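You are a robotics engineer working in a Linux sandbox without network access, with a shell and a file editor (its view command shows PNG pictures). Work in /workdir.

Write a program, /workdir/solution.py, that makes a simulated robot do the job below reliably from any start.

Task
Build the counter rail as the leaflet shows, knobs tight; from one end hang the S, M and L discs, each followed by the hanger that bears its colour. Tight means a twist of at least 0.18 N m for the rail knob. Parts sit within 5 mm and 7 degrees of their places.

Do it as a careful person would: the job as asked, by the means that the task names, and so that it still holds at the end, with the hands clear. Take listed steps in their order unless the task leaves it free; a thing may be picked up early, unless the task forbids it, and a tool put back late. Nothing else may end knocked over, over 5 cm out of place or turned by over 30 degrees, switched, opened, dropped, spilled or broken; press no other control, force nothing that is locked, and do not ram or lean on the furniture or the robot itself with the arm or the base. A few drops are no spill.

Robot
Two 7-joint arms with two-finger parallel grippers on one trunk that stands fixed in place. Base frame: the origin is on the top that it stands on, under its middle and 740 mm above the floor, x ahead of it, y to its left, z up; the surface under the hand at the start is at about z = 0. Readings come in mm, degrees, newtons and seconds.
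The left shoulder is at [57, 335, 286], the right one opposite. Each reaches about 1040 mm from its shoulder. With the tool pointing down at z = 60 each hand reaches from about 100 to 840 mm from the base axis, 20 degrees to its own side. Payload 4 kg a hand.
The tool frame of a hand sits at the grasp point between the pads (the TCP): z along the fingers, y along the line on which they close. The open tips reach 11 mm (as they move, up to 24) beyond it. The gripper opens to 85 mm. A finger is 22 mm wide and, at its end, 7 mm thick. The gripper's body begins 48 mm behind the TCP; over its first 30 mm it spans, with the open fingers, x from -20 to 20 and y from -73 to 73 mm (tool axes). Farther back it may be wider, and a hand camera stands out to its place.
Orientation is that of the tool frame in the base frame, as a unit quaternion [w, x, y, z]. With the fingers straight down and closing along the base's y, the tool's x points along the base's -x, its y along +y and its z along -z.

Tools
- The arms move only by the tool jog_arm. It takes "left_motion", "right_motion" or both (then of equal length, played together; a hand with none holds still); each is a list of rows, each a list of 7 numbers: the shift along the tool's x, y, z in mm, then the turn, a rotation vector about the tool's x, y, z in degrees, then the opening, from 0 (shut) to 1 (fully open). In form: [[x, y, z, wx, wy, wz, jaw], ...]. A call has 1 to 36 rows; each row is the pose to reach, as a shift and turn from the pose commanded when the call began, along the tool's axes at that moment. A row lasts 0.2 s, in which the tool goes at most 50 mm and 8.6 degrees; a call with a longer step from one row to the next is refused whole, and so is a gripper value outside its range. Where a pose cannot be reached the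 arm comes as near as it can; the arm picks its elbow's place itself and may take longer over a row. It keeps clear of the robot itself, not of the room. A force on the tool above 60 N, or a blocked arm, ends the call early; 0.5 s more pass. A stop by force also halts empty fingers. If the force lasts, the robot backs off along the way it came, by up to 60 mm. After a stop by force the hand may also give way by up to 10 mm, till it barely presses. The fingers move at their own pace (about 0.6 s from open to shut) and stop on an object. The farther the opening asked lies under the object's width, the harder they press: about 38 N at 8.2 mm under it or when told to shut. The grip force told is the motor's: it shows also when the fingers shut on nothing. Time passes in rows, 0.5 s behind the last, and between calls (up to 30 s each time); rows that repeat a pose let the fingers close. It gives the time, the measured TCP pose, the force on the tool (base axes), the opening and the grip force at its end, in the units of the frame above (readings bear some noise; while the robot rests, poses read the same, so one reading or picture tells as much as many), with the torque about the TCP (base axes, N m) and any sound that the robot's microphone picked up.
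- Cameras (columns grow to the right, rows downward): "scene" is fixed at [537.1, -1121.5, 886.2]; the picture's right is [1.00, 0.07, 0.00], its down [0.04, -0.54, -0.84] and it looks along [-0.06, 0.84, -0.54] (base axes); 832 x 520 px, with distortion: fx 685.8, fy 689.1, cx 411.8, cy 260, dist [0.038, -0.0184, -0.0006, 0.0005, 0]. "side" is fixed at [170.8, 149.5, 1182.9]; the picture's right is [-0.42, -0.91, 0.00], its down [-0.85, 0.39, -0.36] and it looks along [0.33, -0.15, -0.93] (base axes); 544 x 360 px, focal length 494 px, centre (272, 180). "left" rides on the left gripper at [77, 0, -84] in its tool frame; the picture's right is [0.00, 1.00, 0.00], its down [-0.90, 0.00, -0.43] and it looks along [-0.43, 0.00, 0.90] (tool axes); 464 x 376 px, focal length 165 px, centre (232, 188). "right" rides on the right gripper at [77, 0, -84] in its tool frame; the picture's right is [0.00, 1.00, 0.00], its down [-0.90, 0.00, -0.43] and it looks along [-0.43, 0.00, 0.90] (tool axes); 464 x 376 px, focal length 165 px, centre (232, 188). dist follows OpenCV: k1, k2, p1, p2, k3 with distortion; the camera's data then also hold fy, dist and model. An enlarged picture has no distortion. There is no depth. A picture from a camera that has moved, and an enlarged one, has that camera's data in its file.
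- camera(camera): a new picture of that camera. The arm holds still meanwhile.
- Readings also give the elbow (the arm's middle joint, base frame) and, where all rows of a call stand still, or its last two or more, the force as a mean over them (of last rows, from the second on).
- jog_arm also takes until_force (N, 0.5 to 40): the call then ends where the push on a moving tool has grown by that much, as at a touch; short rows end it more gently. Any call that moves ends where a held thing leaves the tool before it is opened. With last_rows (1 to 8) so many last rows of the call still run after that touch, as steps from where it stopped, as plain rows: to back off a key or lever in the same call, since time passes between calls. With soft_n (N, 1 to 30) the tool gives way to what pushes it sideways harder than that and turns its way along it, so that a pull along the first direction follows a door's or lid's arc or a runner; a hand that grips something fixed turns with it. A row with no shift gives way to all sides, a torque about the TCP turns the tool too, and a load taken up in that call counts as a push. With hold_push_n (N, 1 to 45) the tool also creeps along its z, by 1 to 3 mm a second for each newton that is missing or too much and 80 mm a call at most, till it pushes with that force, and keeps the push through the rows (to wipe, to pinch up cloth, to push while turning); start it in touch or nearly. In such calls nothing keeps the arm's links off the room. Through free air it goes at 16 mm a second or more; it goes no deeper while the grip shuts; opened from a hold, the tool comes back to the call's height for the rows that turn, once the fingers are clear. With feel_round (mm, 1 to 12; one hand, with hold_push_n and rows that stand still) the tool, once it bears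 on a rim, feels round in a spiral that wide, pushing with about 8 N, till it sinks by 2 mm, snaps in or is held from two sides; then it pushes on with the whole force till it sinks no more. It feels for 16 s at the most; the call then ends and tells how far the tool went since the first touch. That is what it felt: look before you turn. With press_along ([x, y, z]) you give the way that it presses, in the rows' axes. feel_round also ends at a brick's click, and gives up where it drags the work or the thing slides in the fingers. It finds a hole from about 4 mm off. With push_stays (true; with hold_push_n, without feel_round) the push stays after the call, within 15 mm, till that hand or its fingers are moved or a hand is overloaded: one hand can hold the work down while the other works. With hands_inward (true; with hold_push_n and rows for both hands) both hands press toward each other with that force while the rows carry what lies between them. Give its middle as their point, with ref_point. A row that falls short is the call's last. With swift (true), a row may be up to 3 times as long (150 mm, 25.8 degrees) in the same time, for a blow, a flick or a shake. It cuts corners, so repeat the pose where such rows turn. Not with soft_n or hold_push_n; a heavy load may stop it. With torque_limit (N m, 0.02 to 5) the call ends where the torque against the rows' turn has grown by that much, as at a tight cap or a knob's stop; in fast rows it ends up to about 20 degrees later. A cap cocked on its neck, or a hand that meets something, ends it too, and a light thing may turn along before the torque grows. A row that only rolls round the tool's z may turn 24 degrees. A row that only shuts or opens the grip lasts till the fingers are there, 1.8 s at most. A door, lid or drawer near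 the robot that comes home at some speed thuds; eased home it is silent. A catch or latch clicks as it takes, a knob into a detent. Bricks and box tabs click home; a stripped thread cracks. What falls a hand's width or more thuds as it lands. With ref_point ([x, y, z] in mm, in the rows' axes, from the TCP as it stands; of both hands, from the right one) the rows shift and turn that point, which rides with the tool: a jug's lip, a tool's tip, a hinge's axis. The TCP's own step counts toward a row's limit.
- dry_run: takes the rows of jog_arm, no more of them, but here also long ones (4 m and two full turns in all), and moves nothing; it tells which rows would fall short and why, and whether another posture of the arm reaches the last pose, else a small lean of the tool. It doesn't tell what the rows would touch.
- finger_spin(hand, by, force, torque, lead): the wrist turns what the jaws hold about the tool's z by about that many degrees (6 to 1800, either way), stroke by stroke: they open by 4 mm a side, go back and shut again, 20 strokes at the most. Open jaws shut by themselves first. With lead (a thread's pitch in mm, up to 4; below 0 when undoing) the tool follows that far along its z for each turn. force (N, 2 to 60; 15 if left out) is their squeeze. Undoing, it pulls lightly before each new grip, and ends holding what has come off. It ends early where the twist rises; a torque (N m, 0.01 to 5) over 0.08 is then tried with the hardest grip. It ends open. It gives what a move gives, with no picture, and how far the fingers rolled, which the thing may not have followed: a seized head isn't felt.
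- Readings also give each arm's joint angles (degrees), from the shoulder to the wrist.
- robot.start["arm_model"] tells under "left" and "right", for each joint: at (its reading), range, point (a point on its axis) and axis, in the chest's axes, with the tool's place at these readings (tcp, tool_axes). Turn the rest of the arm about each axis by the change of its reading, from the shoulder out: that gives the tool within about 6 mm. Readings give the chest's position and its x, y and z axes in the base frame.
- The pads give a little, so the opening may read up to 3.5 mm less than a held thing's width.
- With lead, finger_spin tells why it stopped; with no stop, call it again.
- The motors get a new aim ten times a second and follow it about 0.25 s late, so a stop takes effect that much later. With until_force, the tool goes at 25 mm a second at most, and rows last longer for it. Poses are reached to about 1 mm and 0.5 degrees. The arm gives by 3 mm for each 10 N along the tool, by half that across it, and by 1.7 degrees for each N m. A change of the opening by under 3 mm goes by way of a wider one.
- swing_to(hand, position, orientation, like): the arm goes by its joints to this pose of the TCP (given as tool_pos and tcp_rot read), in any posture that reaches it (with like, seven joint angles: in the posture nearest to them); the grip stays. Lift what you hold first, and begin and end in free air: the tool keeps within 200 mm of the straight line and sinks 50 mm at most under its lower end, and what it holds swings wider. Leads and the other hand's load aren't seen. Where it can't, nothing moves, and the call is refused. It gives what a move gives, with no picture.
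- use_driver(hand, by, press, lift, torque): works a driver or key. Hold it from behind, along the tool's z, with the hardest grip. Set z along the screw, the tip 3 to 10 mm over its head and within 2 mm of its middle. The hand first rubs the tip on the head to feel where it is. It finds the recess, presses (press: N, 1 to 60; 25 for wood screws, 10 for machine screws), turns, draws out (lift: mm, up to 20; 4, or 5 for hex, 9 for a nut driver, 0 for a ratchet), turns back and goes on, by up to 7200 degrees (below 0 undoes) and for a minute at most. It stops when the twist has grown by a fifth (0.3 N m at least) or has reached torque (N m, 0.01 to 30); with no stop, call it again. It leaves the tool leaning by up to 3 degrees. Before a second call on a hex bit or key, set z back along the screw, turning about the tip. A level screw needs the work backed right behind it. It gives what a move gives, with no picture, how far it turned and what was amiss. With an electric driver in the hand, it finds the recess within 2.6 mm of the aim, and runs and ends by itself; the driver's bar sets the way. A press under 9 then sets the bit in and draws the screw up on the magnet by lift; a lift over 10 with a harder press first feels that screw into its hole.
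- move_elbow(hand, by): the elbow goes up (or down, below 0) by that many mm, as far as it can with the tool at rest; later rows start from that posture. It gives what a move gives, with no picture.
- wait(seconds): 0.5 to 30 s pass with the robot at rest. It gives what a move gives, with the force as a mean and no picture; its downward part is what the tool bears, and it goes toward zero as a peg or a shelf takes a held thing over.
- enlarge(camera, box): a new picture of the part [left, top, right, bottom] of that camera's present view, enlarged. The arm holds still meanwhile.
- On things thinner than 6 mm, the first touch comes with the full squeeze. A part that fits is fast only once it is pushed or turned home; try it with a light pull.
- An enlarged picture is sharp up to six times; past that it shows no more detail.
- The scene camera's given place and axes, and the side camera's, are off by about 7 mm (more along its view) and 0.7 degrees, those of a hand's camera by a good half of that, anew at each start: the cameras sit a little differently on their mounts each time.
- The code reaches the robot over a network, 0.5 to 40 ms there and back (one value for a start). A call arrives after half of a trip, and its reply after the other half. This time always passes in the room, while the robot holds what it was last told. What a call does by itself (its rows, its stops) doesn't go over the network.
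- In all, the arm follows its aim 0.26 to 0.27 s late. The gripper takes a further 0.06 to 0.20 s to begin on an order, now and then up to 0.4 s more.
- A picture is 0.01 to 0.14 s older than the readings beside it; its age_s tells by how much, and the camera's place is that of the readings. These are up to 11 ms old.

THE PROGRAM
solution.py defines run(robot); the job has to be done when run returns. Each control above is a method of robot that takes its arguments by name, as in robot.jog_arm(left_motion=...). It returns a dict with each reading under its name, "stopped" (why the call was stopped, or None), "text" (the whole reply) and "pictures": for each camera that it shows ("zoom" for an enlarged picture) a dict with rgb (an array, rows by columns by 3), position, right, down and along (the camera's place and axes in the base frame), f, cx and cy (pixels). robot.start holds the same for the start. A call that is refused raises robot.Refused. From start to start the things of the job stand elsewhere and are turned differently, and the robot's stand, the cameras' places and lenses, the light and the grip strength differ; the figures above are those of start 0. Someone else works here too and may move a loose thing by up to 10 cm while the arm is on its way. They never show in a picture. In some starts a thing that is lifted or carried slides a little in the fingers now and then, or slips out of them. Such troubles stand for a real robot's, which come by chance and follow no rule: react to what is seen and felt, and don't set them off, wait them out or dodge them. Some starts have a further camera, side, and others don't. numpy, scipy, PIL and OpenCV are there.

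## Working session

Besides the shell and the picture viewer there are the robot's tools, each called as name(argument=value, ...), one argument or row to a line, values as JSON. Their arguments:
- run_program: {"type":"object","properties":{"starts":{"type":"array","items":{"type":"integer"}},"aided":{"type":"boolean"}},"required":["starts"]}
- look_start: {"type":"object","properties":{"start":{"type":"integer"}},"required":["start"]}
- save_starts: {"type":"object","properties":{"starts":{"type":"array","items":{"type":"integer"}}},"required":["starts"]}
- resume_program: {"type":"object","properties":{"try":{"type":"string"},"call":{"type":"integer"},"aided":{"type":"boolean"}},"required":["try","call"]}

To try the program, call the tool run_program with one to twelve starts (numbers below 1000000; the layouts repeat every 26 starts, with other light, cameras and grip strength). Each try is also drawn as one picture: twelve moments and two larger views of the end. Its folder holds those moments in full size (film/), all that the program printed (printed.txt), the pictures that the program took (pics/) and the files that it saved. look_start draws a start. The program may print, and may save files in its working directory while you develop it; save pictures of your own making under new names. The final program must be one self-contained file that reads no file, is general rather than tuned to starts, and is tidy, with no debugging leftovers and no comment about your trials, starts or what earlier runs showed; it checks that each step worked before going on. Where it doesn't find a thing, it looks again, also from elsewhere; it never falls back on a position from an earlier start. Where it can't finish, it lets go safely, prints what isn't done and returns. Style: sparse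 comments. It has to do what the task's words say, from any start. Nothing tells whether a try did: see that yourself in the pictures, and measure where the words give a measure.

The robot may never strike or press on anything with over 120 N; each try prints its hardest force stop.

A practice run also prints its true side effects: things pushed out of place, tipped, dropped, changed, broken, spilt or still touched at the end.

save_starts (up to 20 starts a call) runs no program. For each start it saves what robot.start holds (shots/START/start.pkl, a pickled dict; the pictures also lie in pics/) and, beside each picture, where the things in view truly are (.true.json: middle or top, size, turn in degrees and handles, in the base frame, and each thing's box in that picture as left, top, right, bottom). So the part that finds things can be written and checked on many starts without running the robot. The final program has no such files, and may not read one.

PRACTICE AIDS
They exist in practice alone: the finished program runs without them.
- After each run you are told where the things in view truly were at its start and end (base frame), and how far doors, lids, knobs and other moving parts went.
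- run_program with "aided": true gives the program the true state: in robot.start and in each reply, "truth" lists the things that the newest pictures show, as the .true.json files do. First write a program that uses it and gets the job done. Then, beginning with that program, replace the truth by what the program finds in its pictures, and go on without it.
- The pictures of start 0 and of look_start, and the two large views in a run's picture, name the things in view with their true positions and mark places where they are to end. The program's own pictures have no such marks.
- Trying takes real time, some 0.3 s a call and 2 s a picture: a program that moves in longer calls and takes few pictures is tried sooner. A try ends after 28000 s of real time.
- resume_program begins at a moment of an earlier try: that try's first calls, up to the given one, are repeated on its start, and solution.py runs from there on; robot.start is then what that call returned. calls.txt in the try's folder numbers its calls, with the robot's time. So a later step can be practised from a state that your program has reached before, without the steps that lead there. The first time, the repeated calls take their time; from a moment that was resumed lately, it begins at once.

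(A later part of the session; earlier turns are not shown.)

```bash
cd /workdir; cat src/b_sight.py src/b_survey.py
```

```text
# Sight

TINTS = {'blue': (-0.5, -0.5, 1), 'green': (-0.7, 1, -0.3), 'red': (1, -0.7, -0.3), 'yellow': (0.4, 0.6, -1), 'dark': (-1, -0.5, 0)}


def ramp(value, zero, one):
    return np.clip((value - zero) / (one - zero), 0, 1)


def sample(image, pixels):
    flat = np.clip(pixels - 0.5, -5, 5000).astype(np.float32)
    return cv2.remap(image, flat[..., 0], flat[..., 1], cv2.INTER_LINEAR, borderMode=cv2.BORDER_REPLICATE)


class View:
    """A picture with its camera, and with the hands as they stood."""

    def __init__(self, picture, hands, owner=None):
        self.f, self.centre = float(picture['f']), np.float32([picture['cx'], picture['cy']])
        self.picture, self.size, self.owner = picture['rgb'], picture['rgb'].shape[1::-1], owner
        self.given = shift(*picture['position'])
        self.given[:3, :3] = Rotation.from_matrix(np.c_[picture['right'], picture['down'], picture['along']]).as_matrix()
        if owner:
            self.given = placed(self.given @ inv(CAMERA), owner.read('tool_pos')) @ CAMERA
        self.blockers = [(inv(hand.pose()), gripper(hand.read('gripper_width'))[:-1 if hand is owner else None]) for hand in hands]

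    def frame(self):
        return self.given @ self.owner.mount if self.owner else self.given

    def rgb(self):
        return cv2.GaussianBlur(np.float32(self.picture), (0, 0), 0.7) * np.float32(self.owner.balance if self.owner else 1) + 4

    def project(self, points):
        to_camera = inv(self.frame()).astype(points.dtype)
        local = points @ to_camera[:3, :3].T + to_camera[:3, 3]
        return self.centre + self.f * local[..., :2] / np.maximum(local[..., 2:], 1)

    def sees(self, points):
        pixels = self.project(points)
        seen = ((pixels > 3) & (pixels < np.array(self.size) - 3)).all(-1)
        for to_tool, boxes in self.blockers:
            eye = apply(to_tool, self.frame()[:3, 3])
            ray = apply(to_tool, points[seen]) - eye + 1e-6
            t = (boxes[:, :, None] - eye) / ray
            enter, leave = t.min(1).max(-1), t.max(1).min(-1)
            seen[seen] = ~((enter < leave) & (leave > 0) & (enter < 1 - 4 / norm(ray, axis=1))).any(0)
        return seen

    def clear(self):
        """1 where the picture shows the room, 0 at its rim and on the hands."""
        rows, columns = np.mgrid[2:self.size[1]:4, 2:self.size[0]:4]
        rays = np.dstack([(np.dstack([columns, rows]) - self.centre) / self.f, np.ones(rows.shape)])
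        return cv2.resize(self.sees(apply(self.frame(), 2000 * rays)).astype(np.float32), self.size)

    def ink(self, name):
        """How much each pixel looks like that material, from 0 to 1."""
        rgb = self.rgb()
        r, g, b = cv2.split(rgb)
        hue, saturation, value = cv2.split(cv2.cvtColor(rgb, cv2.COLOR_RGB2HSV))
        hue, light = hue - 360 * (hue > 180), np.log(value * (1 - saturation))
        return {
            'blue': lambda: ramp(1 - np.maximum(r, g) / b, 0.08, 0.4),
            'green': lambda: ramp(1 - np.maximum(r, b) / g, 0.06, 0.4),
            'red': lambda: ramp(saturation, 0.5, 0.7) * ramp(abs(hue), 14, 8),
            'yellow': lambda: ramp(saturation, 0.55, 0.8) * ramp(abs(hue - 50), 20, 12),
            'wood': lambda: ramp(saturation, 0.15, 0.3) * ramp(abs(hue - 13), 17, 10),
            'dark': lambda: ramp(value / np.percentile(value, 85), 0.7, 0.35) * ramp(r - b, 55, 25),
            'metal': lambda: ramp(cv2.morphologyEx(light, cv2.MORPH_TOPHAT, np.ones((31, 31), np.uint8)), 0.15, 0.45) * ramp(saturation, 0.3, 0.15),
            'plumb': self.plumb,
        }[name]().astype(np.float32)

    def plumb(self):
        """Edges that could be upright lines."""
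        rows, columns = np.indices(self.size[::-1])
        x, y, z = self.frame()[2, :3]
        way, slope = unit(np.dstack([x * self.f - z * (columns - self.centre[0]), y * self.f - z * (rows - self.centre[1])])), self.slope('any')
        return ramp(abs(slope[..., 0] * way[..., 1] - slope[..., 1] * way[..., 0]) - 3 * abs((slope * way).sum(-1)), 0.03, 0.15)

    @functools.lru_cache(maxsize=44)
    def slope(self, name):
        """The gradient toward that material; for 'any', that of whichever of brightness and warmth changes most."""
        rgb, gate = self.rgb(), 1
        light = np.log(rgb + 10)
        if name == 'any':
            layers = [light[..., 0] * 5, light[..., 2] * 5, (light[..., 0] - light[..., 2]) * 9]
        elif name == 'bright':
            layers = [light.min(2) * 1.5]
        else:
            layers = [rgb @ np.float32(TINTS[name]) * float(3 / np.percentile(rgb, 85))]
            gate = cv2.dilate(self.ink(name), np.ones((7, 7), np.uint8))[..., None]
        slopes = np.array([np.stack(np.gradient(cv2.GaussianBlur(layer, (0, 0), 0.8))[::-1], -1) for layer in layers])
        return gate * np.take_along_axis(slopes, norm(slopes, axis=-1).argmax(0)[None, ..., None], 0)[0]

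    def match(self, shape, pose, reach):
        """Pairs the shape's outline with edges up to `reach` mm away. Rows: point, outward way, offset, pixel size,
        edge strength, length."""
        eye, rows = apply(inv(pose), self.frame()[:3, 3]), [np.zeros((0, 10))]
        for ink, edges in shape.skins:
            sight = eye - edges[:, :3]
            front1, front2 = (edges[:, 3:6] * sight).sum(1), (edges[:, 6:9] * sight).sum(1)
            keep = front1 * front2 < 0
            if ink == 'any':
                keep |= (front1 > 0) & (front2 > 0) & ((edges[:, 3:6] * edges[:, 6:9]).sum(1) < 0.8)
            keep[keep] = self.sees(apply(pose, edges[keep, :3])) & ~shape.hides(edges[keep, :3], eye)
            if not keep.any():
                continue
            edges, sight, front1, front2 = edges[keep], sight[keep], front1[keep, None], front2[keep, None]
            points = apply(pose, edges[:, :3])
            outward = unit((edges[:, 3:6] * front2 - edges[:, 6:9] * front1) * np.sign(front2 - front1)) @ pose[:3, :3].T
            pixels = self.project(points)
            step = self.project(points + 0.1 * outward) - pixels
            size, way = 0.1 / np.maximum(norm(step, axis=1), 1e-3), unit(step)
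            span = reach + 1.5 * size[:, None]
            offsets = np.linspace(-1, 1, int(np.clip(2.5 * np.median(span / size[:, None]), 9, 90))) * span
            slope = sample(self.slope(ink), pixels[:, None] + (offsets / size[:, None])[..., None] * way[:, None])
            across = -(slope * way[:, None]).sum(-1)
            aslant = abs(slope[..., 0] * way[:, None, 1] - slope[..., 1] * way[:, None, 0])
            strength = np.maximum((abs(across) if ink == 'any' else across) - 0.7 * aslant, 0)
            before, here, after = strength[:, :-2], strength[:, 1:-1], strength[:, 2:]
            peaks = (here >= before) * (here > after) * here / (here + 0.05)
            best = np.arange(len(points)), (peaks * np.exp(-(offsets[:, 1:-1] / span) ** 2)).argmax(1)
            fraction = (after - before)[best] / np.maximum(2 * (2 * here - before - after)[best], 1e-6)
            offset = offsets[:, 1:-1][best] + np.clip(fraction, -0.5, 0.5) * (offsets[:, 1] - offsets[:, 0])
            length = edges[:, 9] * norm(np.cross(unit(np.cross(edges[:, 3:6], edges[:, 6:9])), unit(sight)), axis=1)
            rows.append(np.c_[points, outward, offset, size, peaks[best], length])
        return np.vstack(rows)


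def equations(rows, origin):
    """What matched edges say about a step of the shape: (Jacobian, offsets, weights)."""
    jacobian = np.c_[rows[:, 3:6], np.radians(np.cross(rows[:, :3] - origin, rows[:, 3:6]))]
    return jacobian, rows[:, 6], rows[:, 8] ** 2 * rows[:, 9] / (0.3 + rows[:, 7]) ** 2 / 10


def solve(jacobian, offsets, weights, slack, spread, pull=0):
    """Robust least squares; `spread` is how far each unknown is expected to stray, `pull` where to."""
    step, stiffness = np.zeros(jacobian.shape[1]), 1 / np.asarray(spread, float) ** 2
    for _ in range(3):
        w = weights / (1 + ((offsets - jacobian @ step) / slack) ** 2)
        step = np.linalg.solve((jacobian.T * w) @ jacobian + np.diag(stiffness), jacobian.T @ (w * offsets) + stiffness * pull)
    return step


def support(shape, pose, views):
    """The share of the visible outline that lies on edges."""
    rows = np.vstack([view.match(shape, pose, 0.8) for view in views])
    weights = rows[:, 9] / (0.3 + rows[:, 7])
    return (weights * rows[:, 8] * np.exp(-(rows[:, 6] / (0.45 + 0.8 * rows[:, 7])) ** 2)).sum() / (weights.sum() + 8)


def refine(shape, pose, views, spread, axes, reaches=(5, 4, 3, 2, 1.3, 0.8)):
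    """`spread` is how far the pose may be off, along and about `axes`. The outline may also swell a little."""
    guess, basis = pose, np.kron(np.eye(2), axes[:3, :3])
    for reach in reaches:
        rows = np.vstack([view.match(shape, pose, reach) for view in views])
        jacobian, offsets, weights = equations(rows, pose[:3, 3])
        step = solve(np.c_[jacobian @ basis, np.ones(len(rows))], offsets, weights, reach / 2.5 + 0.4 * rows[:, 7],
                     [*spread, 0.15], np.r_[between(pose, guess) @ basis, 0])
        pose = nudged(pose, basis @ step[:6])
    return pose


def fit(shape, guesses, views, spread, axes=np.eye(4)):
    """The best pose near any of the guesses, with its support. The first guess has the benefit of the doubt."""
    poses = [refine(shape, guess, views, spread, axes) for guess in guesses]
    scores = np.array([support(shape, pose, views) for pose in poses])
    best = np.argmax(scores * np.r_[1.06, np.ones(len(poses) - 1)])
    return poses[best], scores[best]


def scattered(pose, spread, count, axes=np.eye(4)):
    """The pose, and guesses strewn round it."""
    steps = np.random.default_rng(0).normal(size=(count, 6)) * spread @ np.kron(np.eye(2), axes[:3, :3].T)
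    return [pose] + [nudged(pose, step) for step in steps]


def settle(shape, pose, views, spread, twins=()):
    """Fits a rough pose, trying its twins and then its surroundings for as long as that helps."""
    for choices in twins:
        pose, _ = fit(shape, [pose @ twin for twin in choices], views, spread)
    for _ in range(3):
        last = pose
        pose, score = fit(shape, scattered(pose, np.array(spread) / 1.5, 6), views, spread)
        if norm(pose[:3, 3] - last[:3, 3]) < 1.5:
            break
    return pose, score


def calibrate(hands, foot, views):
    """Finds the foot and how the hand cameras sit on their mounts, from views of the sockets."""
    poses = [fit(FOOT, [shift(x, y) @ foot for x, y, _ in grid((0, -14, -7, 7, 14), (0, -14, -7, 7, 14), [0])],
                 [view], (30, 30, 0.1, 0.01, 0.01, 0.01)) for view in views]
    views, poses = zip(*[(view, pose) for view, (pose, score) in zip(views, poses) if score > 0.4] or [((), ())])
    if any(sum(getattr(view, 'owner', None) is hand for view in views) < 4 for hand in hands):
        raise Trouble('the sockets were not seen often enough')
    seen_as = [inv(view.frame()) @ pose for view, pose in zip(views, poses)]
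    for reach in (8, 6, 4, 2, 1.3, 0.8, 0.8):
        blocks = []
        for view, relative in zip(views, seen_as):
            pose = view.frame() @ relative if reach > 3 else foot
            rows = view.match(FOOT, pose, min(reach, 2))
            points = apply(foot @ inv(pose), rows[:, :3])
            rows[:, 6] += ((rows[:, :3] - points) * rows[:, 3:6]).sum(1)
            jacobian, offsets, weights = equations(rows, foot[:3, 3])
            by_camera = -equations(rows, view.frame()[:3, 3])[0] @ np.kron(np.eye(2), view.frame()[:3, :3])
            blocks.append(np.c_[jacobian, *(by_camera * (view.owner is hand) for hand in hands), offsets, weights])
        system = np.vstack(blocks)
        pull = np.concatenate([np.zeros(6)] + [between(hand.mount, np.eye(4)) for hand in hands])
        step = solve(system[:, :-2], *system[:, -2:].T, reach if reach > 3 else reach / 2,
                     [30, 30, 5, 1e-4, 1e-4, 5] + [4, 4, 4, 0.6, 0.6, 0.6] * len(hands), pull)
        foot = nudged(foot, step[:6])
        for hand, own in zip(hands, step[6:].reshape(-1, 6)):
            hand.mount = hand.mount @ shift(*own[:3]) @ turn(*own[3:])
    if support(FOOT, foot, views) < 0.55:
        raise Trouble('the views of the sockets do not agree')
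    return foot


class Survey:
    """Where each material is in the space over the table, as far as the views agree on it."""
    CELL, SIZE, CORNER = 6, (210, 135, 44), (-630, -240, 0)

    def __init__(self, views, frame, inks):
        self.views, self.frame = views, frame @ shift(*self.CORNER)
        floor = np.float32(apply(self.frame, grid(*map(range, self.SIZE[:2]), [0]) * self.CELL)).reshape(*self.SIZE[:2], 3)
        totals = np.zeros((len(inks) + 1, *self.SIZE), np.float32)
        for view in views:
            width, clear = 2 * int(view.f / 150 * (view.owner is not None)) + 1, view.clear()
            layers = np.dstack([cv2.dilate(view.ink(ink), np.ones((width, width), np.uint8)) * clear for ink in inks] + [clear])
            for level in range(self.SIZE[2]):
                totals[..., level] += sample(layers, view.project(floor + np.float32(UP * level * self.CELL))).transpose(2, 0, 1)
        totals[:-1] /= totals[-1] + 1.5
        self.volumes = dict(zip(inks, np.square(totals, out=totals)))
        x, y, z = (index * self.CELL + corner for index, corner in zip(np.indices(self.SIZE, sparse=True), self.CORNER))
        clutter = ((z > 60) & (abs(x) > 450)) | ((y > 130) & ((z > 60) | (abs(x) < 290)))
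        for ink in {'metal', 'dark', 'plumb'} & set(inks):
            volume = self.volumes[ink]
            flanks = [ndimage.grey_opening(volume, size) for size in ((7, 7, 1), (1, 7, 7), (7, 1, 7))[:3 if ink == 'plumb' else 1]]
            volume[:] = (volume - np.max(flanks, axis=0)) * ~clutter

    def cells(self, points):
        index = np.round(apply(inv(self.frame), points) / self.CELL).astype(int)
        return tuple(np.clip(index[..., k], 0, n - 1) for k, n in enumerate(self.SIZE))

    def erase(self, shape, pose):
        mask = np.zeros(self.SIZE, bool)
        mask[self.cells(apply(pose, shape.points))] = True
        mask = ndimage.binary_dilation(mask, iterations=2)
        for volume in self.volumes.values():
            volume[mask] = 0

    def search(self, shape, height=None, count=12):
        """Likely (pose, score) of the shape: random poses climb toward its materials. With `height` it stands upright there."""
        rng, n = np.random.default_rng(0), 2400
        ink, points, _ = shape.marks[0]
        weights = sum(self.volumes[ink] for ink, _, weight in shape.marks if weight > 0).astype(float) ** 3 + 1e-12
        if height is not None:
            levels = np.arange(self.SIZE[2]) * self.CELL - height
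            weights *= (levels > points[:, 2].min() - 5) & (levels < points[:, 2].max() + 5)
        seeds = np.unravel_index(rng.choice(weights.size, n, p=weights.ravel() / weights.sum()), self.SIZE)
        pivots, spots = points[rng.integers(len(points), size=n)], apply(self.frame, np.transpose(seeds) * self.CELL)
        turnable, movable = np.ones((2, 3)) if height is None else (UP, 1 - UP)
        if height is not None:
            spots[:, 2] = self.frame[2, 3] + height + pivots[:, 2]
        turns = Rotation.from_quat(rng.normal(size=(n, 4)) * [*turnable, 1])

        def score(turns, spots):
            total = 0
            for ink, points, weight in shape.marks:
                world = (points - pivots[:, None]) @ turns.as_matrix().transpose(0, 2, 1) + spots[:, None]
                total += weight * (volumes[ink][self.cells(world)] * (world[..., 2] > self.frame[2, 3] - 4)).mean(1)
            return total

        for blur, keep in ((1.5, 900), (0.8, 500), (0.4, 500)):
            volumes = {ink: ndimage.gaussian_filter(self.volumes[ink], blur) for ink, _, _ in shape.marks}
            scores = score(turns, spots)
            for _ in range(40):
                jolt = rng.normal(size=(2, *spots.shape)) * blur * rng.uniform(0.1, 1, (2, len(spots), 1)) ** 2
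                tried = Rotation.from_rotvec(0.4 * jolt[0] * turnable) * turns, spots + 10 * jolt[1] * movable
                better = np.maximum(scores, score(*tried))
                won, scores = (better > scores)[:, None], better
                turns, spots = Rotation.from_quat(np.where(won, tried[0].as_quat(), turns.as_quat())), np.where(won, tried[1], spots)
            best = np.argsort(-scores)[:keep]
            turns, spots, pivots, scores = turns[best], spots[best], pivots[best], scores[best]
        found, middle = [], shape.points.mean(0)
        for rotation, spot, pivot, merit in zip(turns, spots, pivots, scores):
            pose = shift(*spot) @ turn(*rotation.as_rotvec(degrees=True)) @ shift(*-pivot)
            if len(found) < count and all(norm(apply(pose, middle) - apply(other, middle)) > 20 for other, _ in found):
                found.append((pose, merit))
        return found
```

```bash
cd /workdir; cat src/c_hand.py src/d_parts.py
```

```text
# Hands

CAMERA = shift(77, 0, -84) @ turn(y=-25.5) @ turn(z=90)
FOCAL, UPPER_ARM, FOREARM, WRIST, REACH = 165.3, 420, 314, 309.5, 708


class Hand:
    def __init__(self, robot, name, readings):
        self.robot, self.name, self.readings = robot, name, readings
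        self.side = 1 if name == 'left' else -1
        self.shoulder = np.array(readings['chest position']) + [60, 330 * self.side, 0]
        self.aim, self.jaw, self.posture = self.pose(), 85.0, self.read('joint angles')
        self.mount, self.other, self.holds = np.eye(4), None, None
        grey_palm = readings['pictures'][name]['rgb'][325:372, 195:270].mean((0, 1))
        self.balance = grey_palm.mean() / grey_palm

    def read(self, what):
        return np.array(self.readings[f'{self.name}_{what}'], float)

    def pose(self):
        T = shift(*self.read('tool_pos'))
        T[:3, :3] = Rotation.from_quat(np.roll(self.read('tcp_rot'), -1)).as_matrix()
        return T

    def call(self, control, **arguments):
        try:
            reply = getattr(self.robot, control)(**arguments)
        except self.robot.Refused as refusal:
            raise Trouble(f'{control} was refused: {refusal}')
        self.readings.update(reply)
        return reply

    def bearing(self, T):
        x, y, _ = T[:3, 3] - self.shoulder
        return np.degrees(np.arctan2(y, x))

    def forearm(self, T):
        """The places of the elbow, if it is up, and of the wrist."""
        wrist = apply(T, [0, 0, -WRIST])
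        length, way = norm(wrist - self.shoulder), unit(wrist - self.shoulder)
        along = (length ** 2 + UPPER_ARM ** 2 - FOREARM ** 2) / (2 * length)
        return self.shoulder + along * way + np.sqrt(max(UPPER_ARM ** 2 - along ** 2, 0)) * unit(UP - way * way[2]), wrist

    def wrist_angles(self, T):
        """The twist of the forearm, the bend of the wrist and the roll of the hand."""
        elbow, wrist = self.forearm(T)
        x, y, z = unit(wrist - elbow) @ T[:3, :3]
        twist = angle(np.cross(UP, wrist - self.shoulder), np.cross(wrist - elbow, T[:3, 2]))
        return twist, np.degrees(np.arccos(z)), np.degrees(np.arctan2(y, x))

    def strain(self, T):
        """How awkward the pose is; infinite where it is out of reach."""
        if not 250 < norm(apply(T, [0, 0, -WRIST]) - self.shoulder) < REACH + 0.1 or norm((self.drawn_in(T) - T)[:3, 3]) > 5:
            return np.inf
        twist, bend, roll = np.abs(self.wrist_angles(T))
        if twist > 125 or not 15 < bend < 117 or roll > 168:
            return np.inf
        return 0.05 * roll + max(roll - 130, 0) + max(bend - 100, 32 - bend, 0) + max(twist - 80, 0) / 2

    def drawn_in(self, T):
        """T, moved level until it is in reach and clear of the other arm's shoulder."""
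        arm, off = apply(T, [0, 0, -WRIST]) - self.shoulder, apply(T, [0, 0, -60]) - self.other.shoulder
        excess = norm(arm[:2]) - np.sqrt(max(REACH ** 2 - arm[2] ** 2, 0))
        lack = np.interp(off[2], [-80, 0], [124, 133]) - norm(off[:2])
        return shift(*unit(off[:2]) * max(lack, 0) - unit(arm[:2]) * max(excess, 0)) @ T

    def path(self, start, goal, speed, spin, unwind=False):
        """Poses 0.2 s apart. With `unwind` the hand rolls the way round that the wrist has room for."""
        yaw0, yaw1 = heading(start @ turn(y=180)), heading(goal @ turn(y=180))
        yaw = wrap(yaw1 - yaw0)
        if unwind:
            yaws = yaw + np.array([0, -360, 360])
            roll = -self.side * self.read('joint angles')[6] if start is self.aim else self.wrist_angles(start)[2]
            rolls = roll + yaws - wrap(self.bearing(goal) - self.bearing(start))
            rolls += wrap(self.wrist_angles(goal)[2] - rolls)
            yaw = yaws[np.argmin(abs(yaws) + 100 * np.maximum(abs(rolls) - 176, 0))]
        lean0, lean1 = turn(z=-yaw0) @ start, turn(z=-yaw1) @ goal
        lean = between(lean0, lean1)[3:]
        way = goal[:3, 3] - start[:3, 3]
        rows = int(np.ceil(5 * max(norm(way) / speed, (norm(lean) + abs(yaw)) / spin, 0.1)))
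        return [placed(turn(z=yaw0 + yaw * t) @ turn(*lean * t) @ lean0, start[:3, 3] + way * t)
                for t in np.arange(1, rows + 1) / rows]

    def play(self, poses, **options):
        """Runs through the poses; tells whether a touch ended that early."""
        while poses:
            part, poses = poses[:21], poses[21:]
            rows = [[*between(np.eye(4), inv(self.aim) @ T).tolist(), self.jaw / 85] for T in part]
            reply = self.call('jog_arm', **{f'{self.name}_motion': rows}, **options)
            start, self.aim, now = self.aim, part[-1], self.pose()
            short = 'out of reach' in reply['text']
            touched = 'as much as was asked' in (reply['stopped'] or '')
            if touched:
                line = [nudged(A, between(A, B) * t) for A, B in zip([start] + part, part) for t in np.linspace(0, 1, 9)]
                self.aim = min(line, key=lambda T: norm(between(T, now) * [1, 1, 1, 2, 2, 2]))
            elif short or reply['stopped'] or 'hold_push_n' in options:
                self.aim = now
            if self.holds and abs(self.width() - self.holds) > 0.3 * self.holds + 0.8:
                raise Trouble('the part slipped in the fingers')
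            if short or (reply['stopped'] and not touched):
                raise Trouble(reply['stopped'] or next(line for line in reply['text'].splitlines() if 'out of reach' in line))
            if touched:
                return True
        return False

    def move(self, goal, speed=60, spin=38, **options):
        return self.play(self.path(self.aim, goal, speed, spin), **options)

    def way(self, start, goal):
        """The poses of a move through free air, kept within reach."""
        return [self.drawn_in(T) for T in self.path(start, goal, 110 if self.holds else 180, 38, True)]

    def travel(self, goal):
        self.play(self.way(self.aim, goal))

    def touch(self, goal, force, speed=12):
        return self.move(goal, speed, 10, until_force=force)

    def rest(self):
        self.play([self.aim] * 2)

    def swing(self, goal, like=None):
        """Goes by the joints. Going to the aim itself undoes the drift that stops leave between it and the robot's."""
        like = self.read('joint angles') if like is None else like
        quaternion = np.roll(Rotation.from_matrix(goal[:3, :3]).as_quat(), 1)
        self.call('swing_to', hand=self.name, position=goal[:3, 3].tolist(), orientation=quaternion.tolist(), like=like.tolist())
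        self.aim = goal

    def open(self, width):
        self.holds, self.jaw = None, min(width, 85)
        self.play([self.aim] * 4)

    def grip(self, width):
        self.jaw = 0.0
        self.play([self.aim] * 5)
        if abs(self.width() - width) > 0.12 * width + 1:
            raise Trouble(f'the fingers closed to {self.width()} mm, not to {width}')
        self.holds = width

    def width(self):
        return float(self.read('gripper_width'))

    def faces(self, point):
        x, y, z = apply(inv(self.pose() @ CAMERA), point)
        return abs(x) < 1.45 * z and abs(y) < 1.15 * z

    def look(self, point=None, size=None):
        """A picture, enlarged to show `size` mm round the point if that is given."""
        if point is None:
            picture = self.call('camera', camera=self.name)['pictures'][self.name]
        else:
            x, y, z = apply(inv(self.pose() @ CAMERA @ self.mount), point)
            z = max(z, 20)
            half = np.clip(FOCAL * size / z / 2, 31.4, 187) * np.array([464 / 376, 1])
            middle = np.clip(np.array([232, 188]) + FOCAL * np.array([x, y]) / z, half, [464, 376] - half)
            picture = self.call('enlarge', camera=self.name, box=[*(middle - half).tolist(), *(middle + half).tolist()])['pictures']['zoom']
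        return View(picture, (self, self.other), self)


# Parts

@dataclasses.dataclass(eq=False)
class Grasp:
    tool: np.ndarray
    width: float
    gap: float
    cost: float = 0


def pinches(frame, width, room, depths, leans=(0,), cost=0):
    """Grasps that close along the frame's y and come in along its z, leaned about y. The tips pass its origin by one of
    the `depths`, the first for choice."""
    return [Grasp(frame @ turn(y=lean) @ turn(z=flip) @ shift(z=depth - fingertips(width)), width, min(width + room, 85),
                  cost + abs(lean) + 3 * (depths[0] - depth))
            for depth in depths for lean in leans for flip in (0, 180)]


def corner_pinches(frame, width, room, depths, leans, cost=0):
    """Like pinches, for a flat thing: the lowest corner of the leaning pads passes the origin by one of the `depths`."""
    return [grasp for depth in depths for lean in leans
            for grasp in pinches(frame @ shift(-2 * np.sign(lean), 0, depth) @ turn(y=lean) @ shift(11 * np.sign(lean)), width, room, [0],
                                 cost=cost + abs(lean) + 3 * (depths[0] - depth))]


def agree(first, second):
    """Whether two hands can come to and leave one part with these grasps."""
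    if angle(first.tool[:3, 2], second.tool[:3, 2]) < 55:
        return False
    for mover, holder in ((first, second), (second, first)):
        points = apply(inv(mover.tool) @ holder.tool, hand_points(round(holder.width)))
        if any(inside(gripper(mover.gap), points + back * UP, 9) for back in (0, 20, 45)):
            return False
    return True


class Part:
    """`grasps` serve for mounting, `spare` only for picking up and handing over. Heights are above the table: `stowed`
    in the kit, `seated` on the rail. `turns` are the yaws that look alike. `sure` is the support that proves a pose."""
    turns, swings, holder, sure = (0, 180), (-16, -7, 7, 16), np.zeros((0, 3)), 0.3

    def __init__(self, name, station):
        self.name, self.station = name, station
        self.pose = self.hand = self.held = self.grasp = None
        self.failed = []
        self.grasps, self.spare = ([dataclasses.replace(grasp, tool=turn(z=yaw) @ grasp.tool) for grasp in grasps for yaw in self.turns]
                                   for grasps in (self.grasps, self.spare))

    def approach(self):
        """The way to the seat, as poses relative to it."""
        return [shift(z=self.entry)]

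    def admits(self, grasp):
        points = apply(inv(grasp.tool), self.shape.points)
        return not any(inside(gripper(grasp.gap), points + back * UP, 0) for back in (0, 20, 45))


class Upright(Part):
    shape, turns, sure = UPRIGHT, (0, 90, 180, 270), 0.45
    stowed, seated, lift, entry, push, play = 191, 195, 40, 38, 10, 3
    holder = block((-18, -18, -180), (18, 18, -155))
    grasps = (pinches(shift(z=-15) @ down(0), 16, 26, [14.5]) + pinches(shift(z=-30) @ down(0), 16, 20, [8], (15, 30), 10)
              + sum((pinches(shift(z=z) @ down(0), 16, 20, (12, -1, -3), (45, 55), 10 + abs(z + 85) / 3) for z in (-85, -50)), []))
    spare = sum((corner_pinches(shift(z=z) @ turn(y=90), 16, 20, (12, 7, 4), range(-40, 41, 20), abs(z + 88)) for z in range(-13, -170, -25)), [])


class Bar(Part):
    shape, sure = BAR, 0.45
    stowed, seated, lift, entry, push, play = 29, 205, 36, 38, 4, 3
    holder = np.vstack([block((x - 7, -24, -18), (x + 7, 24, -4)) for x in (-97, 97)])
    grasps = sum((pinches(shift(x) @ down(0), 8, 26, (14, 9, 5), (0, -20, 20), abs(x)) for x in (0, -30, 30)), [])
    spare = sum((corner_pinches(shift(x) @ turn(x=roll), width, 20, (14, 9, 5), range(-40, 41, 20), abs(x))
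                 for x in (0, -30, 30, -55, 55) for roll, width in ((0, 8), (90, 20), (180, 8))), [])


class Knob(Part):
    shape, turns, swings = KNOB, range(0, 360, 20), ()
    stowed, seated, lift, entry, push, play = 25, 229, 30, 19, 4, 8.5
    grasps = pinches(down(0), 27.6, 20, [9])
    spare = sum((pinches(turn(y=lean) @ down(roll), 27.6, 20, [8 if lean < 30 else 3], cost=lean ** 2 / 100 + 4 * abs(roll))
                 for lean in range(8, 180, 8) for roll in (0, -45, 45, 90)), [])


class Disc(Part):
    stowed, seated, lift, entry, push, play = 48, 202, 50, 60, 4, 8
    holder = block((-10, -26, -37), (10, 26, -15))
    grasps = sum((pinches(turn(x=a) @ shift(z=23) @ down(90), 4, 17, (13.5, 2), cost=a) for a in (0, 6, 12, 20, 30, 40, 55)), [])
    spare = (sum((pinches(turn(x=a) @ shift(z=23) @ down(90), 4, 17, (13.5, 2)) for a in range(70, 146, 15)), [])
             + sum((corner_pinches(turn(x=a) @ turn(y=90), 76, 9, (6, 2.2, 1.2, 0.2), range(-42, 43, 14), 20 + abs(a) / 3) for a in range(-60, 61, 15)), []))

    def __init__(self, colour):
        super().__init__(f'{colour} disc', None)
        self.colour, self.shape = colour, disc_shape(colour)


class Hanger(Part):
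    turns, sure = (0,), 0.47
    stowed, seated, lift, entry, push, play = 138.5, 191.5, 70, 13.5, 3, 3
    holder = np.vstack([block((-11, y - 8, -127), (11, y + 8, -75)) for y in (-80, 80)])
    grasps = pinches(shift(0, 22.6, 7) @ turn(x=-26) @ down(90), 6, 15, [13.5], (0, -7, 7))

    def __init__(self, colour, span, station):
        self.shape = hanger_shape(colour, span)
        self.spare = sum((corner_pinches(shift(z=-51) @ turn(z=yaw) @ turn(y=90), 14, 18, (10, 6, 4), range(-36, 37, 18)) for yaw in (0, 90, 180, 270)), [])
        outline = np.array([(0, y, z) for y, z in hanger_outline(span)])
        bottom = [outline[[4, 5]], outline[4] * [[1, 1, 1], [1, 0.6, 1]], outline[4] * [[1, -1, 1], [1, 1, 1]]]
        for a, b in (outline[[0, 1]], outline[[1, 2]], *bottom):
            wire_frame = shift(*(a + b) / 2) @ aligned([0, 1, 0], b - a) @ turn(z=90)
            for side, roll in itertools.product((0, 180), range(0, 360, 30)):
                self.spare += corner_pinches(turn(z=side) @ wire_frame @ turn(x=roll), 6, 16, (10, 2.8, 1.3), range(-36, 37, 18), 10 + abs(a + b)[1] / 4)
        super().__init__(f'{colour} hanger', station)

    def approach(self):
        """The hanger's arm dives under the bar, then the hook swings over it."""
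        way = ((45, 208, 0), (90, 203, 20), (92, 170, 35), (52, 126, 38), (19, 82, 35), (3.8, 54.5, 30), (-1, 32.3, 25), (0, 17.5, 12), (0, self.entry, 0))
        return [shift(0, y, z) @ turn(x=tilt) for y, z, tilt in way]


LETTERS = {'S': [(6.5, 28), (0, 31), (-7.5, 26), (-4, 22.5), (4, 21), (7.5, 17), (0, 12), (-7.5, 15)],
           'M': [(-8, 12), (-8, 31), (0, 18.5), (8, 31), (8, 12)], 'L': [(-6.5, 31), (-6.5, 12.3), (8, 12.3)]}


def letter_merits(disc, views):
    """For each letter, how much its strokes stand out from the disc's colour."""
    merits = dict.fromkeys(LETTERS, 0)
    for view in views:
        eye = unit(apply(inv(disc.pose), view.frame()[:3, 3]))
        for letter, strokes in LETTERS.items():
            points = [apply(disc.pose, np.c_[np.full(len(p), 2), p] * [np.sign(eye[0]), np.sign(eye[0]), 1])
                      for p in (grid(range(-12, 13, 2), range(12, 34, 2)), dense(strokes, 1))]
            if view.sees(points[0]).all():
                face, stroke = (sample(view.ink(disc.colour), view.project(p[None])).mean() for p in points)
                merits[letter] += abs(eye[0]) * face * (face - stroke)
    return merits


def knob_poses(pose, views):
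    """The knob standing upright, and with its underside where a dark hole shows best in an even, paler ring."""
    ways = unit(np.random.default_rng(0).normal(size=(5000, 3)))
    across, middles, merits = unit(np.cross(ways, UP)), pose[:3, 3] + 13.8 * ways, np.zeros(len(ways))
    circles = arc(1, 0, 315, 8) @ np.stack([across, np.cross(ways, across)], 1)
    for view in views:
        hole, ring = (sample(np.log(view.rgb().sum(2)), view.project(middles[:, None] + radius * circles)) for radius in (1.5, 5.8))
        facing = ramp(ways @ unit(view.frame()[:3, 3] - pose[:3, 3]), 0.1, 0.3) * view.sees(middles)
        merits += facing * np.clip(ring.min(1) - hole.max(1) - np.ptp(ring, axis=1) / 2, 0, 0.3)
    undersides = [-UP, ways[merits > 0.7 * merits.max()].mean(0)] if merits.max() > 0.03 else [-UP]
    return [placed(aligned(-UP, way), pose[:3, 3]) for way in undersides]


# Room

BOARD, FOOT_TOP = 11, 41
FOOT_BLOCK = block((-220, -55, FOOT_TOP - 14), (220, 55, FOOT_TOP), 14)
LEAFLET = np.array([(x, 140 + z / 2, z) for x, z in grid(range(-290, 291, 20), range(0, 271, 15))])


class Room:
    """What a hand, its forearm and its load have to keep clear of."""

    def __init__(self, hand, foot, points):
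        self.hand, self.to_foot, self.points, self.tree = hand, inv(foot), points, cKDTree(points)

    def ground(self, points):
        x, y, _ = apply(self.to_foot, points).T
        return np.where((abs(x) < 220) & (abs(y) < 55), FOOT_TOP, BOARD * ((abs(x) < 420) & (abs(y + 20) < 160))) - self.to_foot[2, 3]

    def near(self, points, margin):
        return margin > 0 and np.isfinite(self.tree.query(points, distance_upper_bound=margin)[0]).any()

    def free(self, tool, jaw, margin, load=np.zeros((0, 3))):
        boxes = gripper(jaw)
        outline = apply(tool, np.vstack([corners(boxes), load]))
        return not ((outline[:, 2] - self.ground(outline)).min() < margin or self.near(apply(tool, load), margin)
                    or inside(boxes, apply(inv(tool), self.points), margin) or self.near(np.linspace(*self.hand.forearm(tool), 8), 55))
```

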